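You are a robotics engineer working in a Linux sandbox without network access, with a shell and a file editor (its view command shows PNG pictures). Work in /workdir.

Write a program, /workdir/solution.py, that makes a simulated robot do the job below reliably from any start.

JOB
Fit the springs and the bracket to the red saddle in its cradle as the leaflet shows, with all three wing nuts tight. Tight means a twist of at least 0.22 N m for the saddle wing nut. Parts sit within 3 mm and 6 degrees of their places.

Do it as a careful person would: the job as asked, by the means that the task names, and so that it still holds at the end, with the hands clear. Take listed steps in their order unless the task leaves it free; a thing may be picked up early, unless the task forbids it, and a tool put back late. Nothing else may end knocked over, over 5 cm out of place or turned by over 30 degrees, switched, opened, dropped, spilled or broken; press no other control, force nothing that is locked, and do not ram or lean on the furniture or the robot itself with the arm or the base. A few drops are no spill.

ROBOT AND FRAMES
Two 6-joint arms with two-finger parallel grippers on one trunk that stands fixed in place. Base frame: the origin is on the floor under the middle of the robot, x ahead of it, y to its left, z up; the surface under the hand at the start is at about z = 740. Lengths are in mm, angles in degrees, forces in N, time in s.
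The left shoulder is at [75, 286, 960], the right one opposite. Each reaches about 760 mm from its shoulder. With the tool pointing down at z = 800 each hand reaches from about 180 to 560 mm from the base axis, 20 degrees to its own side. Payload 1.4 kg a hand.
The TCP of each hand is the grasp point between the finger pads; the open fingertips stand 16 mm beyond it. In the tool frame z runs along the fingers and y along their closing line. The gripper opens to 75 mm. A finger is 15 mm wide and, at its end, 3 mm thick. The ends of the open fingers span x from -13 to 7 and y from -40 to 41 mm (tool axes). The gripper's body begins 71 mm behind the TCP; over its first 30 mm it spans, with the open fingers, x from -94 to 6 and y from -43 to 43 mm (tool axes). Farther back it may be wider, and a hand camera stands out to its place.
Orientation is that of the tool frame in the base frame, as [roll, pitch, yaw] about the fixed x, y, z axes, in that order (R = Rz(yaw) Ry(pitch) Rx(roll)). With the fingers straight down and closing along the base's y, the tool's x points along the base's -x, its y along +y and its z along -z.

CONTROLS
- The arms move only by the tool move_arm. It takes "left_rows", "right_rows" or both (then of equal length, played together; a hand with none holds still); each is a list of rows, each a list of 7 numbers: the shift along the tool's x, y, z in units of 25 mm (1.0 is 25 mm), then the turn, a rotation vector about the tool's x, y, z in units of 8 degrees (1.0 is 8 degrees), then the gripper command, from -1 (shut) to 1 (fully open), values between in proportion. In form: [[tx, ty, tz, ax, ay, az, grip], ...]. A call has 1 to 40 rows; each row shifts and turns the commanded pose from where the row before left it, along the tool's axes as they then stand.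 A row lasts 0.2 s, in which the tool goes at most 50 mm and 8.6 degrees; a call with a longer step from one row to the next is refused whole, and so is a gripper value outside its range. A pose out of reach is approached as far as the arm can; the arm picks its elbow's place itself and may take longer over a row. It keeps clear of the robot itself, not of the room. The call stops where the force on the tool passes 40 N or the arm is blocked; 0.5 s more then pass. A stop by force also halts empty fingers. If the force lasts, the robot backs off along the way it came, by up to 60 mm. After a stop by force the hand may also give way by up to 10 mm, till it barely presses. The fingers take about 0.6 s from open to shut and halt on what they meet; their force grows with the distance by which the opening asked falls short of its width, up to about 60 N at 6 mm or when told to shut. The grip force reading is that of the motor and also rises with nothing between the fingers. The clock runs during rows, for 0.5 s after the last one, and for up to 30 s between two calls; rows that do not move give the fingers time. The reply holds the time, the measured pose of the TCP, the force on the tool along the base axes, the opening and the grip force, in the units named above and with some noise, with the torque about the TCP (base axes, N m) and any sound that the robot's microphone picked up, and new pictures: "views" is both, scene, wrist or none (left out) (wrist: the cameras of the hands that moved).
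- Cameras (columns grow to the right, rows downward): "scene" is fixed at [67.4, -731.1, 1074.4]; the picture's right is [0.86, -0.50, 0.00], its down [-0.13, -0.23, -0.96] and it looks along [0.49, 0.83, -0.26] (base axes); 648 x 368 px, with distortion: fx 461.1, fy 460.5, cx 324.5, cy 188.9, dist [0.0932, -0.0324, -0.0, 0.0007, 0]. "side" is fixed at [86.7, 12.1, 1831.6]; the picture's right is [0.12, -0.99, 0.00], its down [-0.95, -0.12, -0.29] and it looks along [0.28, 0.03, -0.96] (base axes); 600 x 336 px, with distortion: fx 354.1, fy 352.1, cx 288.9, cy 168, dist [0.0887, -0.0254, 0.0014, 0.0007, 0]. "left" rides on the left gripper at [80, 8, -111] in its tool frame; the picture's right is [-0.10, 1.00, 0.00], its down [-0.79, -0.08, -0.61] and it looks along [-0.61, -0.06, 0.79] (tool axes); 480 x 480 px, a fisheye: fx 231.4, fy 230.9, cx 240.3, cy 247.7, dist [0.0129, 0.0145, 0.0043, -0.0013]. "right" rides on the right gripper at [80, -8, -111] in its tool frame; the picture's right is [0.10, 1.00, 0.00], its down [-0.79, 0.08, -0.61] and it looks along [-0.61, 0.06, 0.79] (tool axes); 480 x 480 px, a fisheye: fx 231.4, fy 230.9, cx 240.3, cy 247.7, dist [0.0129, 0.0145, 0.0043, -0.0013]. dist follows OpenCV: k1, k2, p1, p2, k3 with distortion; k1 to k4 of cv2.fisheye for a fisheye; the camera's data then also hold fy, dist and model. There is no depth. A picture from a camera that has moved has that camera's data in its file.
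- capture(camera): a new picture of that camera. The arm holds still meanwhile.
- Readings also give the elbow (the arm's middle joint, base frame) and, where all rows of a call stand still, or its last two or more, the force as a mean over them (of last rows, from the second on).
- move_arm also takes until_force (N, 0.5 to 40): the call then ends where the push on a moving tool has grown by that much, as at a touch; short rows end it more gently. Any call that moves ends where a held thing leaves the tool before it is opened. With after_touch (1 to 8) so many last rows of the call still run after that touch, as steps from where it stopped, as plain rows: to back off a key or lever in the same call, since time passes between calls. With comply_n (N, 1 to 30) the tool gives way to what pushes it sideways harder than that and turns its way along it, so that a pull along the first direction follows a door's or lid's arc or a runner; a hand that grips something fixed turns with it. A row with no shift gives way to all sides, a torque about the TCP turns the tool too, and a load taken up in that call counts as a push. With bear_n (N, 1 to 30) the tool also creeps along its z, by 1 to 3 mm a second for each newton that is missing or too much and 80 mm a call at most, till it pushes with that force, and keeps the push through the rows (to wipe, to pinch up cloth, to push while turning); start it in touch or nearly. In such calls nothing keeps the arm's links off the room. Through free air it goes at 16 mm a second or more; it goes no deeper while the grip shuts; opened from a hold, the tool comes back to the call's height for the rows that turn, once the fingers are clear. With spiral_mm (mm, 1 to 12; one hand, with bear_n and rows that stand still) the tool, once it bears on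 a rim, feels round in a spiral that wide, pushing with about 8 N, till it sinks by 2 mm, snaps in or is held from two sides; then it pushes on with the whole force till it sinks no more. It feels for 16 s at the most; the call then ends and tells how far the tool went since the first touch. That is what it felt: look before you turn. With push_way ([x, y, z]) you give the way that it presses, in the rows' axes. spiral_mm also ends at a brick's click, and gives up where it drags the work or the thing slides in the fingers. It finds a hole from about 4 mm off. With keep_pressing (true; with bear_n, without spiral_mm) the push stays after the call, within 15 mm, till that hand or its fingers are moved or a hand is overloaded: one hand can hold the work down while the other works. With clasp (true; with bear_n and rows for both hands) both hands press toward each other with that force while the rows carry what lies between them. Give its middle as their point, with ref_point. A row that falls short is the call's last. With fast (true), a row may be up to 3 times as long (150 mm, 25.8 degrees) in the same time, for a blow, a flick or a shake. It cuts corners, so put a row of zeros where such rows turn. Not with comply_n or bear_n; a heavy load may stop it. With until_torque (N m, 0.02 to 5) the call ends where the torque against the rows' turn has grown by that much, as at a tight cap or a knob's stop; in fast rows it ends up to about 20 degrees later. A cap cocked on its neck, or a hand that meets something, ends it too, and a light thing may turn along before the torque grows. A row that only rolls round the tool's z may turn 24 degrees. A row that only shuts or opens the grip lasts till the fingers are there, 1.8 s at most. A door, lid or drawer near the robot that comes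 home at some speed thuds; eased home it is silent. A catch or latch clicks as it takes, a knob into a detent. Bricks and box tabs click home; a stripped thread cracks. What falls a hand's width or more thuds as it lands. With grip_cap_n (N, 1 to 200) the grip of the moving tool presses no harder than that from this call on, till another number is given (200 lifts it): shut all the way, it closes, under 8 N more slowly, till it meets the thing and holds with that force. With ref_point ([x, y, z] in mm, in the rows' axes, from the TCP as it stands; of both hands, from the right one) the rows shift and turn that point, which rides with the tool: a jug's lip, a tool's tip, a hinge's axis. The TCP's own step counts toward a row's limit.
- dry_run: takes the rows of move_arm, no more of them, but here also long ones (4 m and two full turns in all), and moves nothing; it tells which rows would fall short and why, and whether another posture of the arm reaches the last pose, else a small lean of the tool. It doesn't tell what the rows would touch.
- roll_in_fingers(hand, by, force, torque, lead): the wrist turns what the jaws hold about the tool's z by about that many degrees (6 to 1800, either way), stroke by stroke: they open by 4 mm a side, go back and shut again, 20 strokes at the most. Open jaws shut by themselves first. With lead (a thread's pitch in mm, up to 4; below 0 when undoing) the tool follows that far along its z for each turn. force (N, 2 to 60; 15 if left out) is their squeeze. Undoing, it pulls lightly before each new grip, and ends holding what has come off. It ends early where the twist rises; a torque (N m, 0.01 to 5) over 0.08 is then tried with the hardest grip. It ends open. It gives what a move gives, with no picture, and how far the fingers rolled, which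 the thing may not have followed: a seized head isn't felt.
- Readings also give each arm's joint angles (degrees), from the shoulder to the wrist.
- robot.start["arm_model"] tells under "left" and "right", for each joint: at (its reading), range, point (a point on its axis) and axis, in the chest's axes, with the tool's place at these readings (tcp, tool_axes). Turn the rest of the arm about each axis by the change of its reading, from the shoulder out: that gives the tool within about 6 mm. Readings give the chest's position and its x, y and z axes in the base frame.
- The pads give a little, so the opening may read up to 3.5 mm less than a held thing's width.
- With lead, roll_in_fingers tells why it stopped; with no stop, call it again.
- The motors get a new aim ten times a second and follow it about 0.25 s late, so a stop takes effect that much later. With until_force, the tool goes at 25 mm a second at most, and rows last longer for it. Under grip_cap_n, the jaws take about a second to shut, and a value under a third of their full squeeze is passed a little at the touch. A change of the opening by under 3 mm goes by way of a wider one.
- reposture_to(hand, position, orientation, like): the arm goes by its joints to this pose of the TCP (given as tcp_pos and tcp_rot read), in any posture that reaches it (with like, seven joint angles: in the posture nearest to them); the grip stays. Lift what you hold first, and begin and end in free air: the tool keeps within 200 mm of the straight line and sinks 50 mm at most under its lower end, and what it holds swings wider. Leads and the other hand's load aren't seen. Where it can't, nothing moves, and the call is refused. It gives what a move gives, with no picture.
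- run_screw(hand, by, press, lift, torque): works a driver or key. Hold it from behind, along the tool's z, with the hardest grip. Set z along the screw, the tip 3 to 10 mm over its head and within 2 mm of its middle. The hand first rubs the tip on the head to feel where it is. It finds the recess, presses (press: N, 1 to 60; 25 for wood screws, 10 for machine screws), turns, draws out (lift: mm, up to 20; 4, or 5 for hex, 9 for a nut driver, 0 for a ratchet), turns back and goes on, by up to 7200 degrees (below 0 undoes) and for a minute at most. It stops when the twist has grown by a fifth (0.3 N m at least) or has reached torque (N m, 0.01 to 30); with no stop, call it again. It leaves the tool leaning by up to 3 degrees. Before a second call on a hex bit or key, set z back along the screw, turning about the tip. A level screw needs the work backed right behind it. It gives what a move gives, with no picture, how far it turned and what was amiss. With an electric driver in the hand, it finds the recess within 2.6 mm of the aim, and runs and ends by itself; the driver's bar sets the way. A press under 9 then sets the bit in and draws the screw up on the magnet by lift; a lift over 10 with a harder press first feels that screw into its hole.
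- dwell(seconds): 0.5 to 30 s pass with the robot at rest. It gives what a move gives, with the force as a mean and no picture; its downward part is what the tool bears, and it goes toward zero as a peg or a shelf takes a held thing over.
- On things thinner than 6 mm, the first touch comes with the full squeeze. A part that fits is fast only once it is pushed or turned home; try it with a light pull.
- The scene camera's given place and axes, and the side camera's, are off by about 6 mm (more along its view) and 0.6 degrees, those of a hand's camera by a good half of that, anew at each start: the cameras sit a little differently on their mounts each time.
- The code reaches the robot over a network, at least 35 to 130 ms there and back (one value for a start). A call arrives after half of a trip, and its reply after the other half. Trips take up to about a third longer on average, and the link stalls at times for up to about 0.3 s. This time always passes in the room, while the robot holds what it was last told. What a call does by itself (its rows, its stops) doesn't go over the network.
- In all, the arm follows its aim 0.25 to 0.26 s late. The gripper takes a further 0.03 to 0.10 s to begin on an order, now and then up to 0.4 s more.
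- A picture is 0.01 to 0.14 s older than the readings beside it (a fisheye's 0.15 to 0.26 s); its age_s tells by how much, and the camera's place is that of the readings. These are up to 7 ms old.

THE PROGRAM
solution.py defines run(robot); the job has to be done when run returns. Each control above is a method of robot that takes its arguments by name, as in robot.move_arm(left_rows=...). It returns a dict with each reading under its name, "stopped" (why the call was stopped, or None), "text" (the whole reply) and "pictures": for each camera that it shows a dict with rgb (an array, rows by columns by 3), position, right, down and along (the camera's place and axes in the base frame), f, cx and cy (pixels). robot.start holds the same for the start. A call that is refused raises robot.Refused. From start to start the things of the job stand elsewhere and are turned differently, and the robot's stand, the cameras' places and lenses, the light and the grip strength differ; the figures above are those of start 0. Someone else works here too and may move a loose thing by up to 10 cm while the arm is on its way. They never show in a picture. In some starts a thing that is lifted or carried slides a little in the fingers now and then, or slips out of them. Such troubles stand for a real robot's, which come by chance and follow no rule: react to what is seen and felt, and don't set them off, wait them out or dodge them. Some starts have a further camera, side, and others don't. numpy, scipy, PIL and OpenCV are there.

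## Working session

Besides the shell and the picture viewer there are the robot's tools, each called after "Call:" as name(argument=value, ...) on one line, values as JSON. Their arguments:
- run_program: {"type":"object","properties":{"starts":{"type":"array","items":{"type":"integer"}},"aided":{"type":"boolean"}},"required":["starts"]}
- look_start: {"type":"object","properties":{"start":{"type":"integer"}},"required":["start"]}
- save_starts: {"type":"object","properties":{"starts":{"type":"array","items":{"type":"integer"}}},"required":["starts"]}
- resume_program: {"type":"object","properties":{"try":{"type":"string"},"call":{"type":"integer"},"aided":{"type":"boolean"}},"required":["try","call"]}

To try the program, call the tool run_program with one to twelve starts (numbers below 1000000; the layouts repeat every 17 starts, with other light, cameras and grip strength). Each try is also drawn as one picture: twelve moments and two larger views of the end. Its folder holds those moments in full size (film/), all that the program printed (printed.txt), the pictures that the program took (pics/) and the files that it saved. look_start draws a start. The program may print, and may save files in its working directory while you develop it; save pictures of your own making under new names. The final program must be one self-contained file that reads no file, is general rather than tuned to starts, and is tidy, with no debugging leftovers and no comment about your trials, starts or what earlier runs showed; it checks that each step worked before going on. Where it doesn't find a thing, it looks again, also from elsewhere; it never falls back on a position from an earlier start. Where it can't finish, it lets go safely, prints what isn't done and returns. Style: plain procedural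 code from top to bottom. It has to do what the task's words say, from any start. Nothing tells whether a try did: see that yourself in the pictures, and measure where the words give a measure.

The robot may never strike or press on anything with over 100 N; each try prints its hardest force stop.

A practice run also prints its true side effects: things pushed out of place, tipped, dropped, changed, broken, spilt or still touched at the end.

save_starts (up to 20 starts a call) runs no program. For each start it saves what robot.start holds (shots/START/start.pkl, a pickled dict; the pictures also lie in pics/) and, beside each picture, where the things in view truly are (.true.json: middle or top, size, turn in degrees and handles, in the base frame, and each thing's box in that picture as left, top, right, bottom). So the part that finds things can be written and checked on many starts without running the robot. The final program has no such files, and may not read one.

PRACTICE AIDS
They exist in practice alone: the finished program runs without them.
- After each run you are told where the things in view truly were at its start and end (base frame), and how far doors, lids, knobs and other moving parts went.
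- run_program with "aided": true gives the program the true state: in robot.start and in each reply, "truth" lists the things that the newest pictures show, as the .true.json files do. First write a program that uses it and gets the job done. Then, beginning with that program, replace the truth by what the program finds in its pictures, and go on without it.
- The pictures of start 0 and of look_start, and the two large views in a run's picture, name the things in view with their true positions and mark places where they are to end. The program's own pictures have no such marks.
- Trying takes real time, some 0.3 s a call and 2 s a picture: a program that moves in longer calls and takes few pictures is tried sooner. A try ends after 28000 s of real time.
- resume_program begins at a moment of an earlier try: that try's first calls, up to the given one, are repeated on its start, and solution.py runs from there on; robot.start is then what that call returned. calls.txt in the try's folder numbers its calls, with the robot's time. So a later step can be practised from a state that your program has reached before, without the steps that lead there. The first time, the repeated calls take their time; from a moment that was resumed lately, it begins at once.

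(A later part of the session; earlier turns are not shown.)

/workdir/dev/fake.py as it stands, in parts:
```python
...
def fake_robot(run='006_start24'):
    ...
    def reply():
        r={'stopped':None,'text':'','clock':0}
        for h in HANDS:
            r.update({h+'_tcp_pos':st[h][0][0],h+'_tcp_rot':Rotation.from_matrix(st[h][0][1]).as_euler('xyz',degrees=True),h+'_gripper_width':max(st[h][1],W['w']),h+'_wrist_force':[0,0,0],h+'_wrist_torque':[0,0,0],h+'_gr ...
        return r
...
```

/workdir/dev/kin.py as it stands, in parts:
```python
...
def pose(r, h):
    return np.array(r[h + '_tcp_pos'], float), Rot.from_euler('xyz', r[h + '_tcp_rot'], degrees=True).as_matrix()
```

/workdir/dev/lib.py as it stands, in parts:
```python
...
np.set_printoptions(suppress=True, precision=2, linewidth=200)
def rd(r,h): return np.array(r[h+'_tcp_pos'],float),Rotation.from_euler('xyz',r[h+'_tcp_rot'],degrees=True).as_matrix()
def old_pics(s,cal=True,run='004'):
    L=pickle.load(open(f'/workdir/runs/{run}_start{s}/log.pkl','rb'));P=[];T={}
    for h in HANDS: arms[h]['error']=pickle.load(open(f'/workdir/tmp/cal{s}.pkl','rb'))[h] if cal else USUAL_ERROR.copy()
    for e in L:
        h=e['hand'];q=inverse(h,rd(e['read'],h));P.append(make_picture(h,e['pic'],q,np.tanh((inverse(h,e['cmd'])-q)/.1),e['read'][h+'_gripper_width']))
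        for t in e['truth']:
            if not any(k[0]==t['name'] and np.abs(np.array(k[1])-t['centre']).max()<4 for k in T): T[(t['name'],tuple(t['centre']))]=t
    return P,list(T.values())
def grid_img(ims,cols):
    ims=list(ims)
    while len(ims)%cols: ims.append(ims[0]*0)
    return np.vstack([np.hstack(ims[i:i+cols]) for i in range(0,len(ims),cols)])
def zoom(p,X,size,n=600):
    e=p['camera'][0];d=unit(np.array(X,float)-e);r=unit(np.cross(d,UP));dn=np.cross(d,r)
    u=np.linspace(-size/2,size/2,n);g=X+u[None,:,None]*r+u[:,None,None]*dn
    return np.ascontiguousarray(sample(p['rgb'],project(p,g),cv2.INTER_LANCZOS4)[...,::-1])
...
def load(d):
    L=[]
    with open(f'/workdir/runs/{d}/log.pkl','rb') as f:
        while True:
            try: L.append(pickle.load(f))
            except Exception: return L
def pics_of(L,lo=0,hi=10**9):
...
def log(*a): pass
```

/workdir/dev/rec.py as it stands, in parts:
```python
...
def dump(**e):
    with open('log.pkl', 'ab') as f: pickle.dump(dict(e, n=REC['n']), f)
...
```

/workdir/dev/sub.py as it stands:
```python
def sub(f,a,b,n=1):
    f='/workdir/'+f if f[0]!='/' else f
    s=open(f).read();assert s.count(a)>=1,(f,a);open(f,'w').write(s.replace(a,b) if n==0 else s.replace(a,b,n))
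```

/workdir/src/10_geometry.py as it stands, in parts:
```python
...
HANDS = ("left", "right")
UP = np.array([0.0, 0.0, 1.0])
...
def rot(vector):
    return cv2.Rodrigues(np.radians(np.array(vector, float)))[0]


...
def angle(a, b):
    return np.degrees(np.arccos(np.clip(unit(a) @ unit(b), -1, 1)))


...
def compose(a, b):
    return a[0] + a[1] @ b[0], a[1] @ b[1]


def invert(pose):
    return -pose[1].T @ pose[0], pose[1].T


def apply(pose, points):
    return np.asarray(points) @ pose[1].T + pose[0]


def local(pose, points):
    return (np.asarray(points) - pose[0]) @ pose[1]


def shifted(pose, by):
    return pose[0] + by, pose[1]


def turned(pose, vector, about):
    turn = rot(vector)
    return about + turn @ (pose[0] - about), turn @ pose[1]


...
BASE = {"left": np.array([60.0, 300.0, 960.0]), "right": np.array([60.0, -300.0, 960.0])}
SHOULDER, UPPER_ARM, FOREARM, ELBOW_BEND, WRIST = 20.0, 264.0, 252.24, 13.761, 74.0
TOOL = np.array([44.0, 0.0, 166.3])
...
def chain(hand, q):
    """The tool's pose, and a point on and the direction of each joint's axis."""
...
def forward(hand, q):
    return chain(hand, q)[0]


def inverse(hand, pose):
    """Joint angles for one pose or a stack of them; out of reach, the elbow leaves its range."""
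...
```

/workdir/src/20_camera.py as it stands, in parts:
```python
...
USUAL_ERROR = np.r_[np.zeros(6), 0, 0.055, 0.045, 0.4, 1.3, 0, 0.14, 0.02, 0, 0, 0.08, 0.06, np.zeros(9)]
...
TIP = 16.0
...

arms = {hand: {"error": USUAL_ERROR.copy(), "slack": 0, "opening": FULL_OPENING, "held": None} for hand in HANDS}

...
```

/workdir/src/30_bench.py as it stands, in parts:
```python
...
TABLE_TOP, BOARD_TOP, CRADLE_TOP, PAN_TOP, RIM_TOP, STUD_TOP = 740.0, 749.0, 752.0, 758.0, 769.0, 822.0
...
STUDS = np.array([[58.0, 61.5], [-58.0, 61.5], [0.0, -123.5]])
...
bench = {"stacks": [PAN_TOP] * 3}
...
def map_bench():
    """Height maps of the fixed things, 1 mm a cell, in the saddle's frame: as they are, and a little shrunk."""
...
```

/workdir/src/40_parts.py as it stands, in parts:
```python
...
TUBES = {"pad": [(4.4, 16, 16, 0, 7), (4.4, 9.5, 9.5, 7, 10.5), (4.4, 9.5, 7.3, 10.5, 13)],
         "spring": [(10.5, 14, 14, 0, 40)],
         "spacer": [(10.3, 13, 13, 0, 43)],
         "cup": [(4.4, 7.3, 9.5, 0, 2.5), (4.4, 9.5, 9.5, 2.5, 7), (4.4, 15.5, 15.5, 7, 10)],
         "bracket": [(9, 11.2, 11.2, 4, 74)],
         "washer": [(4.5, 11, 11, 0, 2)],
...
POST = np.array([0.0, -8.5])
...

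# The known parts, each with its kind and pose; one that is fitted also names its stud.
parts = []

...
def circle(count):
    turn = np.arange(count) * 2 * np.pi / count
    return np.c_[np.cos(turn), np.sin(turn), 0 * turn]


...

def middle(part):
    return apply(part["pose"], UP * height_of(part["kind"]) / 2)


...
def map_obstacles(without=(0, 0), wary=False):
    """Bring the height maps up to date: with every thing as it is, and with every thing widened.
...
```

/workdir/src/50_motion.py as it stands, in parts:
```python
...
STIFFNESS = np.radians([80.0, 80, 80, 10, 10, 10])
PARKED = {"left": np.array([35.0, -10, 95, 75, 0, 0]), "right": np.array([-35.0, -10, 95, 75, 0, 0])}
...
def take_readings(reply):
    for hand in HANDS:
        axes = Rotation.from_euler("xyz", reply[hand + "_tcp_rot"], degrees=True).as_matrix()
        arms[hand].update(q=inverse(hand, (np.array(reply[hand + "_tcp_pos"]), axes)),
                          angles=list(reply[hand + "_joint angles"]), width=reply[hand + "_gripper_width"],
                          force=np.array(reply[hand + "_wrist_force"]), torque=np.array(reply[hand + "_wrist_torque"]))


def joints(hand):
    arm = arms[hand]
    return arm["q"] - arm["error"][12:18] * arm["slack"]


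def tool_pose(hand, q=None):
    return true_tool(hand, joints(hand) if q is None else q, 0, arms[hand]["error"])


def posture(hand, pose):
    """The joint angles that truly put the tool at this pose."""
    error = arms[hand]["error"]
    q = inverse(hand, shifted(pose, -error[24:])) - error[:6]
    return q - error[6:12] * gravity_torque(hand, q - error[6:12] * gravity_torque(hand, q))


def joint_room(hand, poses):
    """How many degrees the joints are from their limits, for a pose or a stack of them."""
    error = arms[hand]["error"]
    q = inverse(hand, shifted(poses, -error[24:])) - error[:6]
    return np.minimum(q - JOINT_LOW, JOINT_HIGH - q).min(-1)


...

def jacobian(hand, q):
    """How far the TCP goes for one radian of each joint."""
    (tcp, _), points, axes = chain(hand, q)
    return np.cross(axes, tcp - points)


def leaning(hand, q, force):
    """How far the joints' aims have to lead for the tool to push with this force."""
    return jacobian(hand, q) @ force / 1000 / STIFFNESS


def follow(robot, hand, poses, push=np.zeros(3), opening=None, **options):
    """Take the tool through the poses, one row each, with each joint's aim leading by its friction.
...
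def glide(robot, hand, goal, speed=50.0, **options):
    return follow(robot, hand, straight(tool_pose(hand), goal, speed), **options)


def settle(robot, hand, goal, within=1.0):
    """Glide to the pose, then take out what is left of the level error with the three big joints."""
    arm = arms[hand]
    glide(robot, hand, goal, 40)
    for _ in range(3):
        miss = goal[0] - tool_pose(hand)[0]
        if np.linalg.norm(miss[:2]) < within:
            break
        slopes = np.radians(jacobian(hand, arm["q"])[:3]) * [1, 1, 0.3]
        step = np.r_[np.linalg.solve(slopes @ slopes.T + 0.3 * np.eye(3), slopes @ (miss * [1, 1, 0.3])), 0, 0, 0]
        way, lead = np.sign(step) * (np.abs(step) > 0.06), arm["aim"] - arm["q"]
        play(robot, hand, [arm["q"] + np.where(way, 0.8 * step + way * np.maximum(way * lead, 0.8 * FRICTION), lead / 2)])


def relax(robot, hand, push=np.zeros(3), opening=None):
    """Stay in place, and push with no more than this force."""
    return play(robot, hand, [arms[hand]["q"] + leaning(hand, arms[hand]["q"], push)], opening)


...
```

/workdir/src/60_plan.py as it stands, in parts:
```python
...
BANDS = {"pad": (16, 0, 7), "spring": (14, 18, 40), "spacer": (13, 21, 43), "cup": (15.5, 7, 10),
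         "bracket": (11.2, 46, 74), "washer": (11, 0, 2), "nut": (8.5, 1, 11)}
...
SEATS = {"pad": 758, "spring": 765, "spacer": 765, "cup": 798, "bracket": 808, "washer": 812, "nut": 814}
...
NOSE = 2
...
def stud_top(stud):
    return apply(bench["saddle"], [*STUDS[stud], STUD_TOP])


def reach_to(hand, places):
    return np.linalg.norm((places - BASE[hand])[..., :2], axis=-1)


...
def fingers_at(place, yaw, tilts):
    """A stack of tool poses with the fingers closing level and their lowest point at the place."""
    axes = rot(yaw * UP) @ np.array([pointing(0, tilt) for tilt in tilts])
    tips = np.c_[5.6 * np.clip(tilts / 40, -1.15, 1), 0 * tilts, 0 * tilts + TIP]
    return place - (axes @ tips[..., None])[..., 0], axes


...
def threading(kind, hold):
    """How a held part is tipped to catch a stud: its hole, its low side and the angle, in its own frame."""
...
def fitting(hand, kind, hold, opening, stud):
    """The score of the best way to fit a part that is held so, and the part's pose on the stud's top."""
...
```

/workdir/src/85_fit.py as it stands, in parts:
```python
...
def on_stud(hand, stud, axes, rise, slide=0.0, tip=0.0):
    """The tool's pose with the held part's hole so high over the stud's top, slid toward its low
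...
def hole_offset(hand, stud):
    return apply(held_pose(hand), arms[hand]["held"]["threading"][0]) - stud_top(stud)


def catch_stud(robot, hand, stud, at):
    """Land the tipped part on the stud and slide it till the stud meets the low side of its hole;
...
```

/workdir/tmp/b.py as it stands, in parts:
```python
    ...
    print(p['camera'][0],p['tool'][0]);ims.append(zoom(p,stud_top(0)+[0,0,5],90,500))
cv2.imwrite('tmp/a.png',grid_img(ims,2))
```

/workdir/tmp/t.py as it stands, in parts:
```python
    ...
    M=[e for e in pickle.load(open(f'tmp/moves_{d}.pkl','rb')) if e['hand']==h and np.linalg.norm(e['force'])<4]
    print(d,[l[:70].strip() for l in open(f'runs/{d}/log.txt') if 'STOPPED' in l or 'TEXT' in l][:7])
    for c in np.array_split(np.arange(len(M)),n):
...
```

```bash
cd /workdir; cat dev/e5.py dev/trials.py; grep -l spiral dev/*.py runs/*/solution.py | head; ls runs | tr '\n' ' '; python -c "import mujoco" 
```

```text
rng=np.random.default_rng(int(time.time()*1e6)%2**31)
def direct(kind,studs):
    best=None
    for part in parts:
        if part['kind']!=kind or part['tilt']>3: continue
        map_obstacles(part)
        for hand in HANDS:
            seen=set()
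            for g in grips(part,hand):
                if g['tilt'] in seen or abs(g['tilt'])>30 or (kind=='nut' and g['width']>20): continue
                seen.add(g['tilt']);hold=compose(invert(g['tool']),part['pose'])
                for st in studs:
                    for s,w in placings(hand,hold,stud_pose(st,800),g['opening'],45)[::3]:
                        top=(stud_pose(st)[0],w[1]);t=compose(top,invert(hold))
                        T=stack([turned(t,a*t[1][:,1],top[0]) for a in (-24,0,24)])
                        room=min(joint_room(hand,shifted(T,20*UP)).min(),25)
                        sc=g['score']+s-.1*abs(g['tilt'])+.3*room
                        if room>3 and clearance(T,40)[1].min()>5 and (best is None or sc>best[0]): best=(sc,part,g,st,w)
    return best
def state(tag,hand,top,A,**k):
    p=held_pose(hand);a=arms[hand];rel=(p[0]-top[0])@A
    log(tag,rel,'tilt',rotvec(p[1]@top[1].T)@A,'F',a['force']@A,'Tz',a['torque'][2],'w',a['width'],*k.values())
    dump(kind='state',tag=tag,rel=rel,force=a['force']@A,torque=a['torque'],q=a['q'],aim=a['aim'],hand=hand,part=a['held']['kind'],**k)
    return rel
def main(robot):
    take_readings(robot.start)
    for h in HANDS: reset_aim(robot,h)
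    P=survey(robot);log('cal',bench['frame'][0],bench['saddle'][0],rotvec(bench['saddle'][1]),len(P))
    dump(kind='cal',error={h:arms[h]['error'] for h in HANDS},frame=bench['frame'],saddle=bench['saddle'])
    T=[]
    for t in REC['truth'][::-1]:
        if sum(k['name']==t['name'] for k in T)<4: T.append(t)
    parts[:]=truth_parts(T,P);map_obstacles();del P
    for kind in ('pad','cup','washer','nut'):
        b=direct(kind,[0,1,2])
        if not b: log('no plan',kind);continue
        _,part,g,st,target=b;hand=g['hand'];map_obstacles();log('PLAN',kind,hand,st,g['tilt'],g['touch'],part['pose'][0],part['truth']['centre'])
        ok=take(robot,part,g)
        parts[:]=[p for p in parts if p is not part];map_obstacles()
        if not ok: arms[hand]['held']=None;set_fingers(robot,hand,50);continue
        top=(stud_pose(st)[0],target[1]);y=unit(holding(hand,top)[1][:,1]*[1,1,0]);x=np.cross(UP,y)
        def at(s,z,tilt,o=0): return holding(hand,(top[0]+s*d+z*UP+o*y,rot(tilt*np.cross(UP,d))@top[1]))
        travel(robot,hand,posture(hand,holding(hand,shifted(top,28*UP))));log('q',arms[hand]['q'])
        for trial in range(8 if kind!='nut' else 6):
            sg=1 if trial%2 else -1;d=sg*x;A=np.c_[d,y,UP]
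            th=rng.choice([12,17,22]) if kind!='nut' else 0;press=rng.choice([1.5,3.5]);side=rng.choice([1.5,3.5]);o=rng.choice([0,0,-1,1,-2,2])
            glide(robot,hand,shifted(at(0,16,th),-x*max(BANDS[kind][0]+7-16*np.tan(np.radians(32+g['tilt']+sg*th)),0)),60)
            pic=take_picture(robot,hand);see_held(hand,pic);see_saddle(hand,pic,[st]);top=(stud_pose(st)[0],top[1])
            log('TRIAL',kind,'sg',sg,'th',th,'press',press,'side',side,'o',o)
            dump(kind='trial',part=kind,sg=sg,th=th,press=press,side=side,o=o,held=dict(arms[hand]['held']),top=top)
            if kind=='nut':
                s=rng.choice([0,0,-2,2]);settle(robot,hand,at(s,5,0,o));state('hover',hand,top,A)
                glide(robot,hand,at(s,-6,0,o),15);r=state('land',hand,top,A)
                def spin(a,b,z,f): follow(robot,hand,[holding(hand,(top[0]+A@r+z*UP,rot(t*UP)@top[1])) for t in np.linspace(a,b,int(abs(a-b)/7)+3)],f*UP)
                n=0
                while n<120 and joint_room(hand,holding(hand,(top[0],rot(-(n+5)*UP)@top[1])))>4: n+=5
                spin(0,-n,-1,-3);state('turn',hand,top,A,by=n)
                spin(-n,-n,4,0);state('pull',hand,top,A)
                spin(-n,-n,0,0);spin(-n,0,0,0);state('back',hand,top,A)
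                for k in range(4):
                    spin(4*k,4*k+4,6,0)
                    if state('off',hand,top,A)[2]>r[2]+4: break
                else: break
                continue
            settle(robot,hand,at(4,5,th,o));state('hover',hand,top,A)
            glide(robot,hand,at(4,-6,th,o),15);z=state('land',hand,top,A)[2]
            t=np.linspace(0,1,9)
            follow(robot,hand,[at(4-6*k,z-2,th,o) for k in t],[-press*UP-side*k*d for k in t]);state('slid',hand,top,A)
            t=np.linspace(0,1,7)[1:]
            follow(robot,hand,[at(-2+2*k,z-2-6*k,th*(1-k),o*(1-k)) for k in t],[(-press*UP-side*d)*(1-k*k) for k in t]);r=state('level',hand,top,A)
            log('RESULT',r[2]-z)
            glide(robot,hand,at(0,12,0),30)
        glide(robot,hand,at(30,20,0));glide(robot,hand,holding(hand,(apply(bench['saddle'],[0,{'pad':0,'cup':110,'washer':-50,'nut':50}[kind],845]),top[1])))
        glide(robot,hand,shifted(tool_pose(hand),-75*UP))
        set_fingers(robot,hand,arms[hand]['width']+10);arms[hand]['held']=None
        t=tool_pose(hand);glide(robot,hand,shifted(t,(870-t[0][2])*UP));take_picture(robot,hand)
import sys;sys.path.insert(0,'dev')
from lib import *
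R=[]
for d in sorted(glob.glob('runs/%s_*'%sys.argv[1])):
    d=d[5:]
    for e in load(d):
        if e['kind']=='trial': R.append(dict(e,d=d))
        if e['kind']=='state' and R: R[-1].setdefault(e['tag'],e)
f=lambda v:'%.1f,%.1f,%.1f'%tuple(v)
dev/e2.py
dev/pecks.py
runs/007_start35/solution.py
runs/007_start36/solution.py
runs/007_start37/solution.py
runs/007_start38/solution.py
runs/007_start40/solution.py
runs/007_start42/solution.py
runs/007_start43/solution.py
runs/007_start45/solution.py
002_start0 003_start0 003_start1 003_start2 004_start17 004_start18 004_start19 004_start20 004_start22 004_start24 004_start25 004_start26 004_start27 004_start29 005_start0 006_start17 006_start18 006_start24 006_start27 007_start35 007_start36 007_start37 007_start38 007_start40 007_start42 007_start43 007_start45 007_start47 007_start48 007_start49 007_start50 008_start38 008_start43 009_start45 010_start45 011_start51 011_start52 011_start55 011_start58 011_start60 011_start63 012_start103 012_start105 012_start106 012_start110 012_start112 012_start114 
```

```bash
cd /workdir; cat > dev/studset.py <<'E'
# collect pictures taken with a held part next to a stud -> tmp/studset.pkl
import sys,re;sys.path.insert(0,'dev')
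from lib import *
S=[]
for d in sys.argv[1:]:
    want={};cur=None
    for l in open(f'runs/{d}/log.txt'):
        w=l.replace('[',' ').replace(']',' ').split()
        if len(w)>4 and w[2]=='PUT': cur=(w[4],int(w[5]));k=0
        if len(w)>4 and w[2]=='saddle' and cur and k<2: want[int(w[0])]=cur;k+=1
    L=load(d)
    st=[e for e in L if e['kind']=='state']
    for n,(kind,stud) in want.items():
        p=pics_of(L,n,n)[0]
        if p['width']>33: continue
        s=[e for e in st if e['n']<n]
        S.append(dict(run=d,n=n,kind=kind,stud=stud,pic={k:v for k,v in p.items() if k!='smooth'},saddle=bench['saddle'],frame=bench['frame'],stacks=s[-1]['bench']['stacks'] if s else [758]*3))
    del L
pickle.dump(S,open('tmp/studset.pkl','wb'));print(len(S))
E
python dev/studset.py 012_start{103,105,106,110,112,114}
cat > tmp/v.py <<'E'
import sys;sys.path.insert(0,'dev')
from lib import *
S=pickle.load(open('tmp/studset.pkl','rb'));seen=set();ims=[]
for s in S:
    k=(s['run'],s['kind'],s['stud'])
    if k in seen: continue
    seen.add(k);p=s['pic'];bench['saddle']=s['saddle'];X=stud_top(s['stud'])
    im=zoom(p,X,50,200);d=X-p['camera'][0]
    cv2.putText(im,'%s %d e%.0f'%(s['run'][-3:],s['n'],90-angle(d,-UP)),(2,12),0,.45,(255,255,0));ims.append(im)
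cv2.imwrite('tmp/a.png',grid_img(ims,7));print(len(ims))
E
rm -f tmp/a.png; python tmp/v.py
```

```text
152
35
```

View /workdir/tmp/a.png

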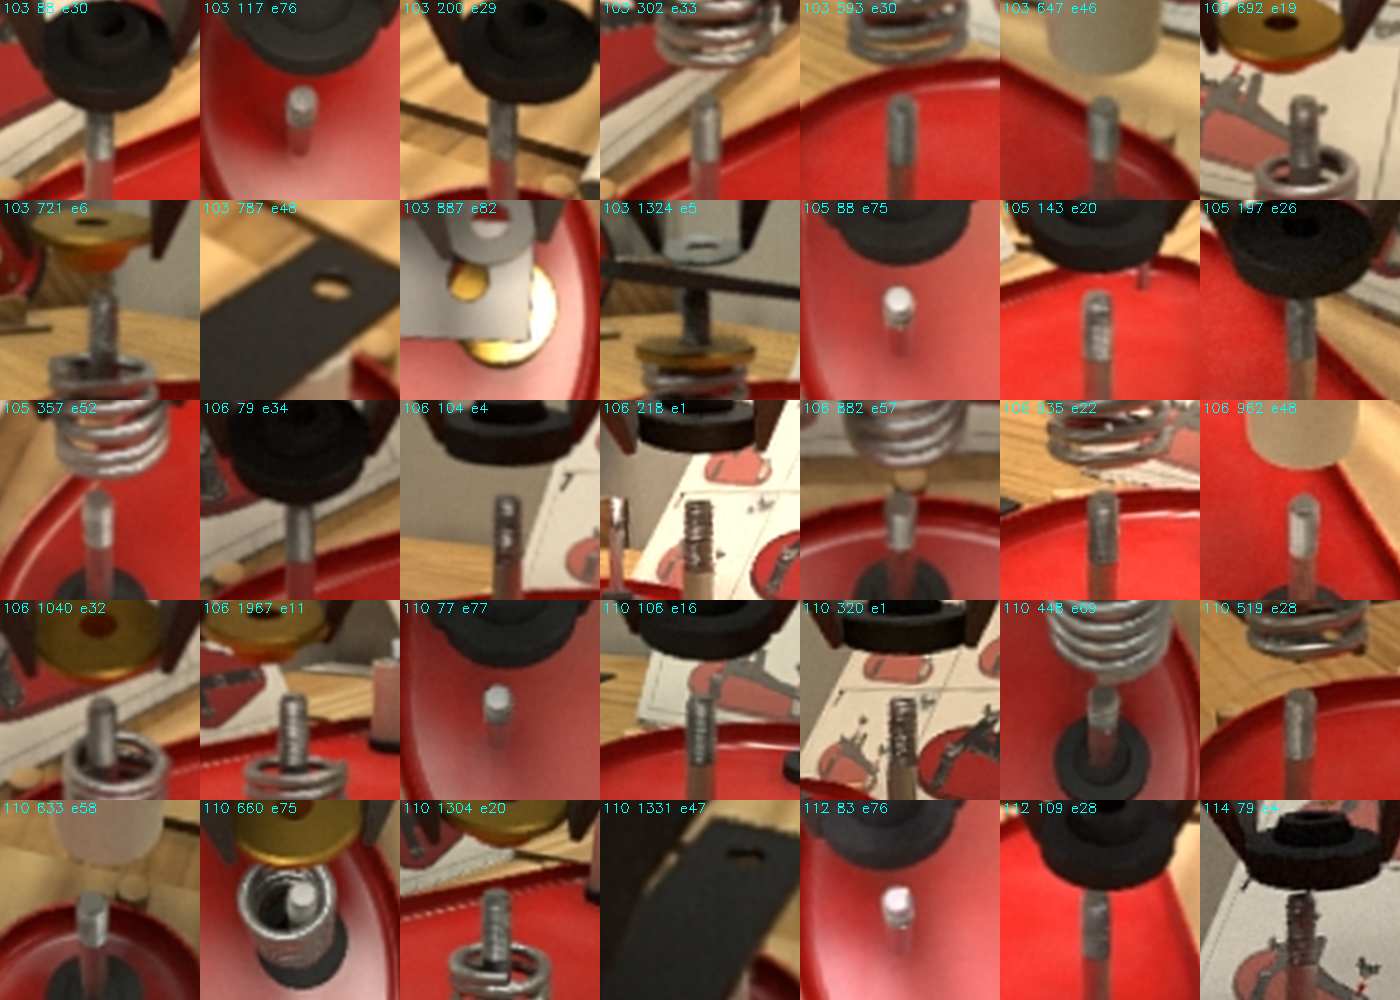

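```bash
cd /workdir; cat > tmp/v.py <<'E'
import sys;sys.path.insert(0,'dev')
from lib import *
import matplotlib;matplotlib.use('Agg');import matplotlib.pyplot as plt
fig,ax=plt.subplots(2,5,figsize=(20,9))
for f in sorted(glob.glob('tmp/moves_012*')):
    M=pickle.load(open(f,'rb'))
    q=np.array([m['q'] for m in M]);a=np.array([m['aim'] for m in M]);F=np.array([m['force'] for m in M]);T=np.array([m['torque'] for m in M]);h=np.array([m['hand'] for m in M])
    for hand in HANDS:
        k=h==hand;Q,A=q[k],a[k];lag=A-Q
        if len(Q)<60: continue
        tau=[]
        for qq,ff,tt in zip(Q,F[k],T[k]):
            (tcp,_),p,axs=chain(hand,qq);tau.append(-(jacobian(hand,qq)@ff/1000+axs@tt)/STIFFNESS)
        tau=np.array(tau)
        from scipy.ndimage import median_filter
        drift=median_filter(lag-tau,(31,1))
        x=(A-drift)[1:]-Q[:-1];y=np.diff(Q,axis=0);s=(np.abs(np.diff(A,axis=0)).max(1)<1.5)&(np.abs(lag[1:]-drift[1:]).max(1)<1.2)
        for j in range(5):
            ax[0,j].plot(x[s,j],y[s,j],'.',ms=3);ax[0,j].set_xlim(-1.6,1.6);ax[0,j].set_ylim(-1.2,1.2);ax[0,j].grid(True)
            ax[1,j].plot((lag-tau)[:300,j],lw=.5);ax[1,j].set_ylim(-1.5,1.5)
plt.tight_layout();plt.savefig('tmp/a.png',dpi=70)
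E
rm -f tmp/a.png; python tmp/v.py
```

```text
Traceback (most recent call last):
  File "/workdir/tmp/v.py", line 3, in <module>
    import matplotlib;matplotlib.use('Agg');import matplotlib.pyplot as plt
    ^^^^^^^^^^^^^^^^^
ModuleNotFoundError: No module named 'matplotlib'
```

View /workdir/tmp/a.png

```text
The path /workdir/tmp/a.png does not exist. Please provide a valid path.
```

```bash
cd /workdir; cat >> dev/lib.py <<'E'
def scatter(sets,xl,yl,n=300,title=''):
    im=np.full((n,n,3),255,np.uint8);px=lambda x,y:(int((x-xl[0])/(xl[1]-xl[0])*n),int(n-(y-yl[0])/(yl[1]-yl[0])*n))
    st=lambda l:min((1e-1,.2,.5,1,2,5,10,20,50,100),key=lambda s:abs((l[1]-l[0])/s-6))
    for g in np.arange(np.ceil(xl[0]/st(xl))*st(xl),xl[1],st(xl)): cv2.line(im,px(g,yl[0]),px(g,yl[1]),(210,)*3);cv2.putText(im,'%g'%round(g,2),(px(g,0)[0],n-2),0,.3,(0,0,0))
    for g in np.arange(np.ceil(yl[0]/st(yl))*st(yl),yl[1],st(yl)): cv2.line(im,px(xl[0],g),px(xl[1],g),(210,)*3);cv2.putText(im,'%g'%round(g,2),(0,px(0,g)[1]),0,.3,(0,0,0))
    for i,(x,y) in enumerate(sets):
        for a,b in zip(x,y): cv2.circle(im,px(np.clip(a,*xl),np.clip(b,*yl)),1,[(255,0,0),(0,150,0),(0,0,255),(200,0,200),(0,160,200),(0,0,0)][i%6],-1)
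    cv2.putText(im,title,(30,12),0,.45,(0,0,0));im[0]=im[:,0]=0
    return im
E
cat > tmp/v.py <<'E'
import sys;sys.path.insert(0,'dev')
from lib import *
from scipy.ndimage import median_filter
A1=[[] for j in range(5)];A2=[[] for j in range(5)]
for f in sorted(glob.glob('tmp/moves_012*')):
    M=pickle.load(open(f,'rb'))
    q=np.array([m['q'] for m in M]);a=np.array([m['aim'] for m in M]);F=np.array([m['force'] for m in M]);T=np.array([m['torque'] for m in M]);h=np.array([m['hand'] for m in M])
    for hand in HANDS:
        k=h==hand;Q,A=q[k],a[k];lag=A-Q
        if len(Q)<100: continue
        tau=[]
        for qq,ff,tt in zip(Q,F[k],T[k]):
            (tcp,_),p,axs=chain(hand,qq);tau.append(-(jacobian(hand,qq)@ff/1000+axs@tt)/STIFFNESS)
        tau=np.array(tau)
        drift=median_filter(lag-tau,(31,1))
        x=(A-drift)[1:]-Q[:-1];y=np.diff(Q,axis=0);s=(np.abs(np.diff(A,axis=0)).max(1)<2.5)&(np.abs(lag[1:]-drift[1:]).max(1)<1.0)
        for j in range(5):
            A1[j].append((x[s,j],y[s,j]));v=(lag-tau)[:200,j];A2[j].append((np.arange(len(v)),v))
cv2.imwrite('tmp/a.png',grid_img([scatter(s,(-1.6,1.6),(-1.2,1.2)) for s in A1]+[scatter(s,(0,200),(-1.5,1.5)) for s in A2],5))
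E
rm -f tmp/a.png; python tmp/v.py
```

```text
(no output)
```

View /workdir/tmp/a.png

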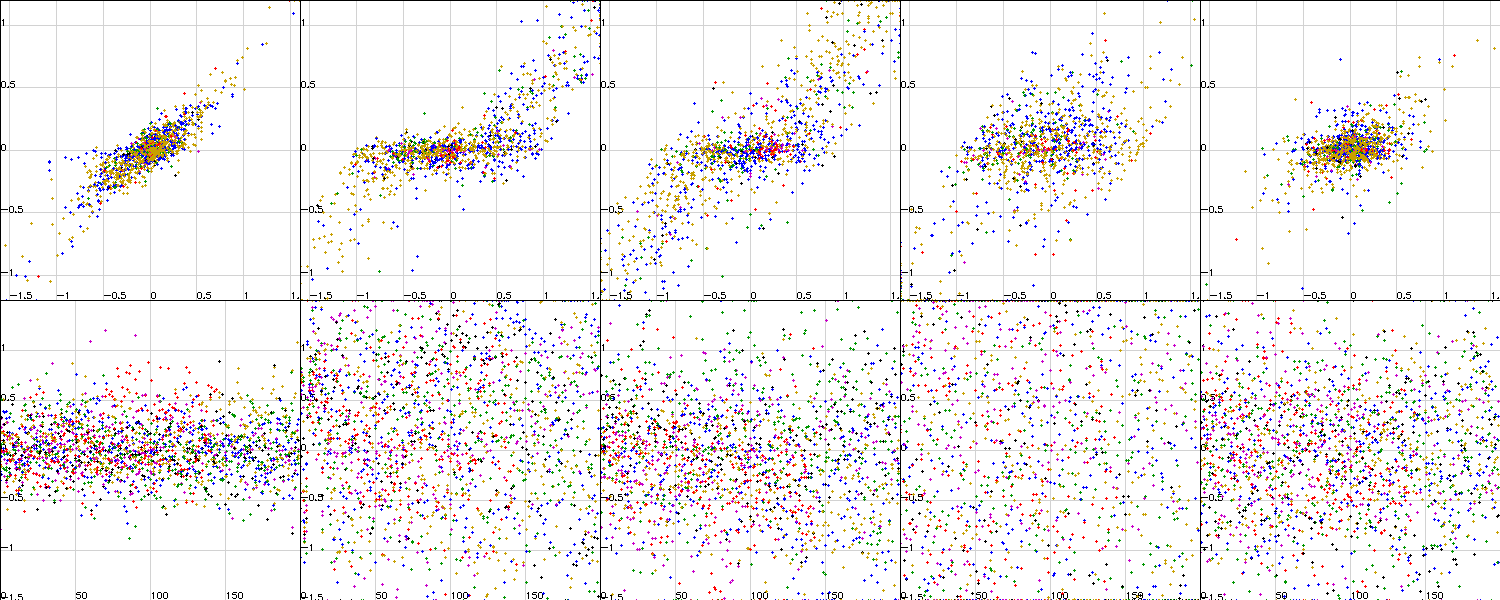

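```bash
cd /workdir; cp -r src tmp/src_v1; cat > dev/toy.py <<'E'
# my own little contact model of one arm, a held part and the three studs (no vision), for designing contact moves
from lib import *
import mujoco,types
def fmt(v): return ' '.join('%.6g'%x for x in np.ravel(v))
def quat(R): return np.roll(Rotation.from_matrix(R).as_quat(),1)
def wedges(name,tubes,n=12,at=(0,0,0),square=0):
    ms=[];gs=[]
    for k,(h,b,a,z0,z1) in enumerate(tubes):
        for i in range(n):
            V=[]
            for t in (i*2*np.pi/n,(i+1)*2*np.pi/n):
                u=np.array([np.cos(t),np.sin(t),0]);s=1/np.abs(u).max() if square else 1
                for r,z in ((h/np.cos(np.pi/n),z0),(b*s,z0),(a*s,z1),(h/np.cos(np.pi/n),z1)): V.append((u*r+z*UP+at)/1000)
            ms.append(f'<mesh name="{name}{k}_{i}" vertex="{fmt(V)}"/>');gs.append(f'<geom type="mesh" mesh="{name}{k}_{i}" CLS/>')
    return ''.join(ms),''.join(gs)
def world(hand,kind,hold,q0,saddle,rng,fitted=(),mu=None,chamfer=None):
    mu=mu or rng.uniform(.3,.9);chamfer=rng.choice([0.01,.8]) if chamfer is None else chamfer
    if kind=='bracket':
        ms=gs=''
        for i,h in enumerate(STUDS-POST):
            m,g=wedges(f'b{i}',[(rng.uniform(4.7,5),15,15,0,4)],16,(*h,0),1);ms+=m;gs+=g
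        gs+='<geom type="box" size=".015 .0775 .002" pos="0 -.0225 .002" CLS/><geom type="box" size=".043 .015 .002" pos="0 .07 .002" CLS/>'
        inert='<inertial pos="0 0.005 .012" mass="%g" diaginertia="1e-3 4e-4 1.2e-3"/>'%rng.uniform(.33,.39)
    else: ms,gs=wedges('p',TUBES[kind]);inert='<inertial pos="0 0 .004" mass=".03" diaginertia="2e-5 2e-5 2e-5"/>'
    gs=gs.replace('CLS','contype="1" conaffinity="2"');fx=''
    ms+='<mesh name="stud" vertex="%s"/>'%fmt(np.vstack([4*circle(32)-64*UP,4*circle(32)-chamfer*UP,(4-chamfer)*circle(32)])/1000)
    for s in STUDS: fx+=f'<geom type="mesh" mesh="stud" pos="{fmt([s[0]/1000,s[1]/1000,.822])}" CLS/>'
    fx+='<geom type="box" size=".1 .17 .005" pos="0 0 .753" CLS/>'
    for i,(k,st) in enumerate(fitted):
        m,g=wedges(f'f{i}',TUBES[k],12,(*STUDS[st],SEATS[k]));ms+=m;fx+=g
    fx=fx.replace('CLS','contype="2" conaffinity="1"')
    fr=np.radians(np.array([.22,.6,.42,.33,.33,.33])*rng.uniform(.7,1.3,6))*[80,80,80,10,10,10]
    J=lambda i,ax:f'<joint name="j{i}" axis="{ax}" damping="{[5,5,5,1,1,1][i]}" armature="{[.03,.03,.03,.002,.002,.002][i]}" frictionloss="{fr[i]}" solreffriction=".004 1" solimpfriction=".99 .99 .001"/>'
    I=lambda m,z:f'<inertial pos="0 0 {z}" mass="{m}" diaginertia="{fmt([m*z*z/3+1e-3]*3)}"/>'
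    b=np.radians(ELBOW_BEND);play_=rng.uniform(.001,.003);sf=rng.uniform(2,4)
    S='solreffriction=".004 1" solimpfriction=".999 .999 .001" solreflimit=".005 1"'
    xml=f'''<mujoco><compiler angle="radian"/><option timestep=".002" integrator="implicitfast" cone="elliptic" impratio="10"/>
<default><geom friction="{mu}" solref=".004 1" solimp=".99 .999 .0005"/></default><asset>{ms}</asset><worldbody>
<body pos="{fmt(BASE[hand]/1000)}" gravcomp="1">{J(0,'0 0 1')}{I(.5,0)}<body pos=".02 0 0" gravcomp="1">{J(1,'0 1 0')}{I(1.3,.13)}
<body pos="0 0 .264" gravcomp="1">{J(2,'0 1 0')}{I(.9,.12)}<body pos="{fmt([-FOREARM*np.sin(b)/1000,0,FOREARM*np.cos(b)/1000])}" gravcomp="1">{J(3,'0 1 0')}{I(.45,.04)}
<body pos="0 0 .074" gravcomp="1">{J(4,'1 0 0')}{I(.35,0)}<body gravcomp="1">{J(5,'0 0 1')}{I(.7,.07)}
<body name="part" pos="{fmt((TOOL+hold[0])/1000)}" quat="{fmt(quat(hold[1]))}" gravcomp="{0 if kind=='bracket' else .6}">
<joint name="pivot" pos="{fmt(local(hold,np.zeros(3) if kind=='bracket' else 10*UP)/1000)}" axis="{fmt(hold[1][1])}" armature=".001" frictionloss="{.6 if kind=='bracket' else .15}" {S}/>{inert}{gs}</body>
</body></body></body></body></body></body>
<body name="saddle" pos="{fmt(saddle[0]/1000)}" quat="{fmt(quat(saddle[1]))}"><inertial pos="0 0 .76" mass=".4" diaginertia="3e-3 3e-3 3e-3"/>
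<joint type="slide" axis="1 0 0" range="{-play_} {play_}" frictionloss="{sf}" {S}/><joint type="slide" axis="0 1 0" range="{-play_} {play_}" frictionloss="{sf}" {S}/><joint axis="0 0 1" range="-.02 .02" frictionloss="{sf*.1}" {S}/>{fx}</body>
</worldbody><actuator>{''.join(f'<position joint="j{i}" kp="{[80,80,80,10,10,10][i]}"/>' for i in range(6))}</actuator></mujoco>'''
    m=mujoco.MjModel.from_xml_string(xml);d=mujoco.MjData(m);d.qpos[:6]=d.ctrl[:]=np.radians(q0)
    W=types.SimpleNamespace(m=m,d=d,cmd=forward(hand,q0),aim=q0.copy(),read=q0.copy(),slack=np.zeros(6),calls=0,mu=mu,chamfer=chamfer,Refused=ValueError,maxf=0)
    bias=rng.normal(0,1,6)*[.03,.15,.15,.1,.1,.05];flex=USUAL_ERROR[6:12];back=USUAL_ERROR[12:18]
    def reply():
        r=dict(stopped=None,text='');W.calls+=1
        for h in HANDS:
            q=W.read if h==hand else PARKED[h];p=forward(h,q);(tcp,_),_,ax=chain(h,q)
            w=-np.linalg.solve(np.c_[jacobian(h,q)/1000,ax],d.actuator_force)*(h==hand)
            r.update({h+'_tcp_pos':p[0],h+'_tcp_rot':Rotation.from_matrix(p[1]).as_euler('xyz',degrees=True),h+'_joint angles':[0]*7,h+'_gripper_width':2*BANDS[kind][0]-2,h+'_wrist_force':w[:3],h+'_wrist_torque':w[3:]})
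        return r
    def advance(goal,T):
        a=W.aim;n=int(T/.02)
        for k in range(n):
            W.aim=a+(goal-a)*min(1,(k+1)/10);off=flex*d.actuator_force+back*W.slack
            d.ctrl[:]=np.radians(W.aim-off);q=np.degrees(d.qpos[:6]);mujoco.mj_step(m,d,10)
            W.slack+=.3*(np.tanh((W.aim-W.read)/.1)-W.slack);W.read=np.degrees(d.qpos[:6])+off
    def move_arm(**k):
        for row in k[hand+'_rows']:
            W.cmd=compose(W.cmd,(np.array(row[:3])*25,rot(np.array(row[3:6])*8)));g=inverse(hand,W.cmd)+bias+rng.normal(0,.08,6);advance(g,.2)
        advance(g,.3);return reply()
    def reposture_to(hand,position,orientation,like):
        W.cmd=np.array(position),Rotation.from_euler('xyz',orientation,degrees=True).as_matrix();advance(inverse(hand,W.cmd)+bias,.6);return reply()
    W.move_arm,W.reposture_to,W.reply=move_arm,reposture_to,reply
    W.pose=lambda n:(d.body(n).xpos*1000,d.body(n).xmat.reshape(3,3).copy())
    mujoco.mj_forward(m,d)
    return W
def setup(kind,rng,stud=None,lean=None,fitted=(),err=1.0,**k):
    if 'heights' not in bench: map_bench()
    for h in HANDS: arms[h].update(error=np.r_[np.zeros(12),USUAL_ERROR[12:]],slack=0,aim=PARKED[h].copy(),held=None)
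    while True:
        c=np.array([rng.uniform(390,500),rng.uniform(40,230),0]);bench.update(frame=(c,np.eye(3)),saddle=(c,rot(rng.normal(0,1)*UP)))
        st=rng.integers(3) if stud is None else stud;hand='left' if kind=='bracket' or rng.random()<.6 else 'right'
        L=rng.uniform(0,35) if lean is None else lean
        p,a=fingers_at(UP*max(np.mean(BANDS[kind][1:])-9,0),rng.uniform(-40,40),np.array([L]));hold=invert((p[0],a[0]))
        parts.clear();map_obstacles(stud_top(st));sc,(_,axes)=fitting(hand,kind,hold,2*BANDS[kind][0]+14,st)
        if np.isfinite(sc): break
    arms[hand]['held']=dict(kind=kind,hold=hold,width=2*BANDS[kind][0],opening=2*BANDS[kind][0]+14,threading=threading(kind,hold));arms[hand]['opening']=0
    q0=posture(hand,on_stud(hand,st,axes,16,20,1));e=rng.normal(0,err,3)
    true=turned(shifted(bench['saddle'],e),rng.normal(0,.3*err)*UP,c)
    th=hold[0],rot(rng.normal(0,.3 if kind=='bracket' else 1,3))@hold[1]
    W=world(hand,kind,th,q0,true,rng,[(f,st) if isinstance(f,str) else f for f in fitted],**k);take_readings(W.reply());arms[hand]['aim']=q0
    W.info='%s st%d r%.0f lean%.0f mu%.1f ch%.0f e%s q3 %.0f'%(hand[0],st,reach_to(hand,stud_top(st)),L,W.mu,W.chamfer,e.round(1),q0[2]);W.lean=L;W.e=e;W.q3=q0[2]
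    W.rel=lambda:compose(invert(W.pose('saddle')),W.pose('part'))
    return W,hand,st,axes
E
cat > tmp/t1.py <<'E'
import sys;sys.path.insert(0,'dev')
import lib
from toy import *
kind=sys.argv[1];ok=0;t0=time.time()
for seed in range(int(sys.argv[2])):
    W,hand,st,axes=setup(kind,np.random.default_rng(seed))
    r=catch_stud(W,hand,st,partial(on_stud,hand,st,axes));p=W.rel()[0]-[*STUDS[st],STUD_TOP];good=np.hypot(*p[:2])<2 and p[2]<-2.5;ok+=good
    print(seed,W.info,r,good,p)
print(ok,time.time()-t0)
E
python tmp/t1.py pad 20
```

```text
0 l st0 r397 lean10 mu0.9 ch1 e[-0.1  1.4 -0.7] q3 85 True True [ -0.29  -0.   -10.14]
1 l st2 r437 lean15 mu0.5 ch1 e[0.6 0.4 0.3] q3 99 True True [-0.09 -0.35 -5.12]
2 r st1 r549 lean25 mu0.6 ch0 e[ 0.8  0.3 -0.6] q3 88 True True [-0.34  0.06 -5.74]
3 l st2 r480 lean15 mu0.7 ch1 e[-0.2 -0.9  3.3] q3 92 True True [-0.21  0.03 -9.1 ]
4 l st2 r457 lean17 mu0.6 ch0 e[-0.  -0.9  0.8] q3 110 True True [-0.3   0.09 -8.03]
5 l st1 r364 lean13 mu0.8 ch0 e[-0.8  0.7  1.6] q3 132 True True [  0.1   -0.02 -10.85]
6 l st1 r315 lean30 mu0.7 ch1 e[-1.1 -0.8  0.4] q3 144 True True [ -0.4    0.12 -10.32]
7 l st2 r452 lean31 mu0.6 ch0 e[ 1.3 -0.5 -0.6] q3 130 True True [-0.33 -0.2  -6.63]
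8 l st0 r411 lean21 mu0.5 ch0 e[ 0.4  0.3 -1.6] q3 125 False False [11.46 -0.24  0.81]
9 r st2 r502 lean32 mu0.9 ch1 e[ 0.3 -0.4 -0.9] q3 120 True True [-0.3   0.19 -8.44]
10 l st1 r410 lean5 mu0.8 ch0 e[ 0.9  0.5 -0.5] q3 82 False False [ 1.77 -0.4   0.03]
11 l st2 r451 lean32 mu0.4 ch0 e[-0.1  0.7 -1.8] q3 133 True True [-0.33 -0.16 -5.01]
12 l st0 r415 lean8 mu0.6 ch0 e[-1.3 -0.1  1. ] q3 80 False False [ 2.47 -7.88  0.16]
13 l st2 r481 lean33 mu0.8 ch0 e[ 0.  -0.5  0.6] q3 114 True True [-0.21 -0.01 -7.97]
14 r st2 r509 lean2 mu0.6 ch0 e[ 2.7 -0.1  0.1] q3 54 True True [  0.02  -0.3  -10.09]
15 l st0 r468 lean5 mu0.3 ch0 e[ 0.8 -1.4  1. ] q3 62 True True [ 0.15  0.05 -9.86]
16 l st1 r413 lean24 mu0.9 ch1 e[-0.9 -0.2  1.1] q3 133 False False [ 0.41  0.67 -0.48]
17 l st1 r344 lean21 mu0.4 ch1 e[-2.   1.9  0.6] q3 141 True True [-0.09 -0.4  -9.93]
18 l st0 r461 lean26 mu0.4 ch1 e[-0.3  1.1  0.5] q3 106 True True [ -0.37  -0.04 -11.17]
19 l st2 r430 lean25 mu0.7 ch0 e[-0.6  0.6  0.4] q3 110 True True [-0.32 -0.04 -8.29]
16 5.392805099487305
```

```bash
cd /workdir
python - <<'E'
import sys;sys.path.insert(0,'dev')
from sub import sub
sub('src/50_motion.py','''def jacobian(hand, q):
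    """How far the TCP goes for one radian of each joint."""
    (tcp, _), points, axes = chain(hand, q)
    return np.cross(axes, tcp - points)


def leaning(hand, q, force):
    """How far the joints' aims have to lead for the tool to push with this force."""
    return jacobian(hand, q) @ force / 1000 / STIFFNESS
''','''def jacobian(hand, q, point=np.zeros(3)):
    """How far a point of the tool goes for one radian of each joint."""
    tool, points, axes = chain(hand, q)
    return np.cross(axes, apply(tool, point) - points)


def working_point(hand):
    """The point, in the tool's frame, at which the hand pushes: the held part's hole, or the fingertips."""
    held = arms[hand]["held"]
    return apply(held["hold"], hole_of(held["kind"])) if held else TIP * UP


def leaning(hand, q, force):
    """How far the joints' aims have to lead for the hand to bear its load and push with this force."""
    torque, held = jacobian(hand, q, working_point(hand)) @ force, arms[hand]["held"]
    if held:
        torque += WEIGHTS.get(held["kind"], 0) * jacobian(hand, q, held["hold"][0])[:, 2]
    return arms[hand]["trim"] + torque / 1000 / STIFFNESS
''')
a=open('src/50_motion.py').read();i=a.index('def settle');j=a.index('def relax')
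open('src/50_motion.py','w').write(a[:i]+'''def settle(robot, hand, goal, within=1.0):
    """Glide to a pose in free air, and trim the joints' aims by what they fall short."""
    arm, point = arms[hand], working_point(hand)
    for _ in range(4):
        glide(robot, hand, goal, 40)
        arm["trim"] = np.clip(arm["trim"] + GAIN * (posture(hand, goal) - joints(hand)), -1, 1)
        if np.linalg.norm((apply(goal, point) - apply(tool_pose(hand), point))[:2]) < within:
            break
GAIN=0.5


'''+a[j:])
sub('src/20_camera.py','"slack": 0,','"slack": 0, "trim": 0,')
sub('src/40_parts.py','''
# The known parts''','''WEIGHTS = {"spring": 0.4, "spacer": 0.5, "cup": 0.3, "bracket": 3.5, "nut": 0.2}

# The known parts''')
sub('src/40_parts.py','''def middle(part):''','''def hole_of(kind):
    """The hole that goes on its stud first."""
    return np.r_[STUDS[NOSE] - POST, 0] if kind == "bracket" else np.zeros(3)


def middle(part):''')
sub('dev/toy.py','slack=0,aim','slack=0,trim=0,aim')
E
cat > tmp/t1.py <<'E'
import os;os.environ['OMP_NUM_THREADS']=os.environ['OPENBLAS_NUM_THREADS']='1'
import sys;sys.path.insert(0,'dev')
import lib
from toy import *
from multiprocessing import Pool
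D=dict(kind='pad',th=17,s0=4,press=3.5,side=3,dith=0,n=9,land=-3,err=1.5,gain=.5,n2=7,sg=1,wob=0,fade=2,p2=1)
def catch(robot,hand,stud,at,P):
    settle(robot,hand,at(10,P.s0,1),3);settle(robot,hand,at(5,P.s0,1),1.2)
    h=hole_offset(hand,stud)
    glide(robot,hand,at(P.land,P.s0,1),15)
    o=hole_offset(hand,stud);z=max(o[2],-3)
    back=at(0)[0]-at(0,1)[0];cross=np.cross(UP,back)
    t=np.linspace(0,1,P.n)
    poses=[at(z-1,P.s0,1)]*2+[at(z-2,P.s0*(1-k),1) for k in t];F=[-P.press*UP]*2+[-P.press*UP+P.side*k*back+P.dith*np.sin(i*np.pi/2)*cross for i,k in enumerate(t)]
    t=np.linspace(0,1,P.n2+1)[1:]
    poses+=[at(z-2-5*k,0,1-k) for k in t];F+=[-P.press*UP*(1-k*(1-P.p2))+P.side*back*(1-k**P.fade) for k in t]
    if P.wob: poses+=[at(z-7)]*9;F+=[-P.press*P.p2*UP+P.wob*w for w in circle(8)]+[-P.press*P.p2*UP]
    follow(robot,hand,poses,F)
    return np.linalg.norm((o+P.s0*back)[:2])
def one(a):
    seed,p=a;P=types.SimpleNamespace(**p);lib.GAIN=P.gain
    W,hand,st,axes=setup(P.kind,np.random.default_rng(seed),err=P.err)
    h=arms[hand]['held'];h['threading']=(h['threading'][0],P.sg*h['threading'][1],P.th)
    if joint_room(hand,on_stud(hand,st,axes,10,4,1))<0: return np.nan,0,0
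    e=catch(W,hand,st,partial(on_stud,hand,st,axes),P);p=W.rel()[0]-[*STUDS[st],STUD_TOP]
    return np.hypot(*p[:2])<2 and p[2]<-2.5,e,W.calls
if __name__=='__main__':
  with Pool(2) as pool:
    base=eval('dict(%s)'%sys.argv[2])
    for v in sys.argv[3:]:
        p={**D,**base,**eval('dict(%s)'%v)};R=np.array(pool.map(one,[(s,p) for s in range(int(sys.argv[1]))]),float)
        print(v,np.nanmean(R,0),np.isnan(R[:,0]).sum(),flush=True)
E
time python tmp/t1.py 100 "" "" gain=0 th=25 th=32 s0=2.5 s0=5.5 press=5 side=2 side=4 dith=1.5,n=13 wob=2 sg=-1
```

```text
 [0.53 0.91 5.42] 0
gain=0 [0.5  1.47 6.07] 0
th=25 [0.58 0.8  5.34] 0
th=32 [0.61 0.78 5.31] 0
s0=2.5 [0.52 0.89 5.44] 0
s0=5.5 [0.51 0.83 5.45] 0
press=5 [0.39 0.91 5.42] 0
side=2 [0.39 0.91 5.42] 0
side=4 [0.64 0.91 5.42] 0
dith=1.5,n=13 [0.6  0.91 5.42] 0
wob=2 [0.53 0.91 5.42] 0
sg=-1 [0.41 0.57 4.53] 17
real	2m20.835s
user	4m33.898s
sys	0m0.842s
```

```bash
cd /workdir; time python tmp/t1.py 100 "press=1.5,side=4" "" th=25 th=35 th=45 th=35,dith=1.5,n=13 th=35,s0=2.5 th=35,s0=6 th=35,press=3 th=35,press=0.5 th=35,fade=8 th=35,sg=-1 th=35,land=-6
```

```text
 [0.77 0.91 5.42] 0
th=25 [0.8  0.8  5.34] 0
th=35 [0.8  0.84 5.28] 0
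th=45 [0.83 0.73 5.11] 2
th=35,dith=1.5,n=13 [0.85 0.84 5.28] 0
th=35,s0=2.5 [0.8  0.9  5.29] 0
th=35,s0=6 [0.65 0.8  5.26] 0
th=35,press=3 [0.7  0.84 5.28] 0
th=35,press=0.5 [0.79 0.84 5.28] 0
th=35,fade=8 [0.83 0.84 5.28] 0
th=35,sg=-1 [0.82 0.3  2.4 ] 56
th=35,land=-6 [0.79 1.27 5.28] 0
real	2m21.576s
user	4m33.849s
sys	0m1.056s
```

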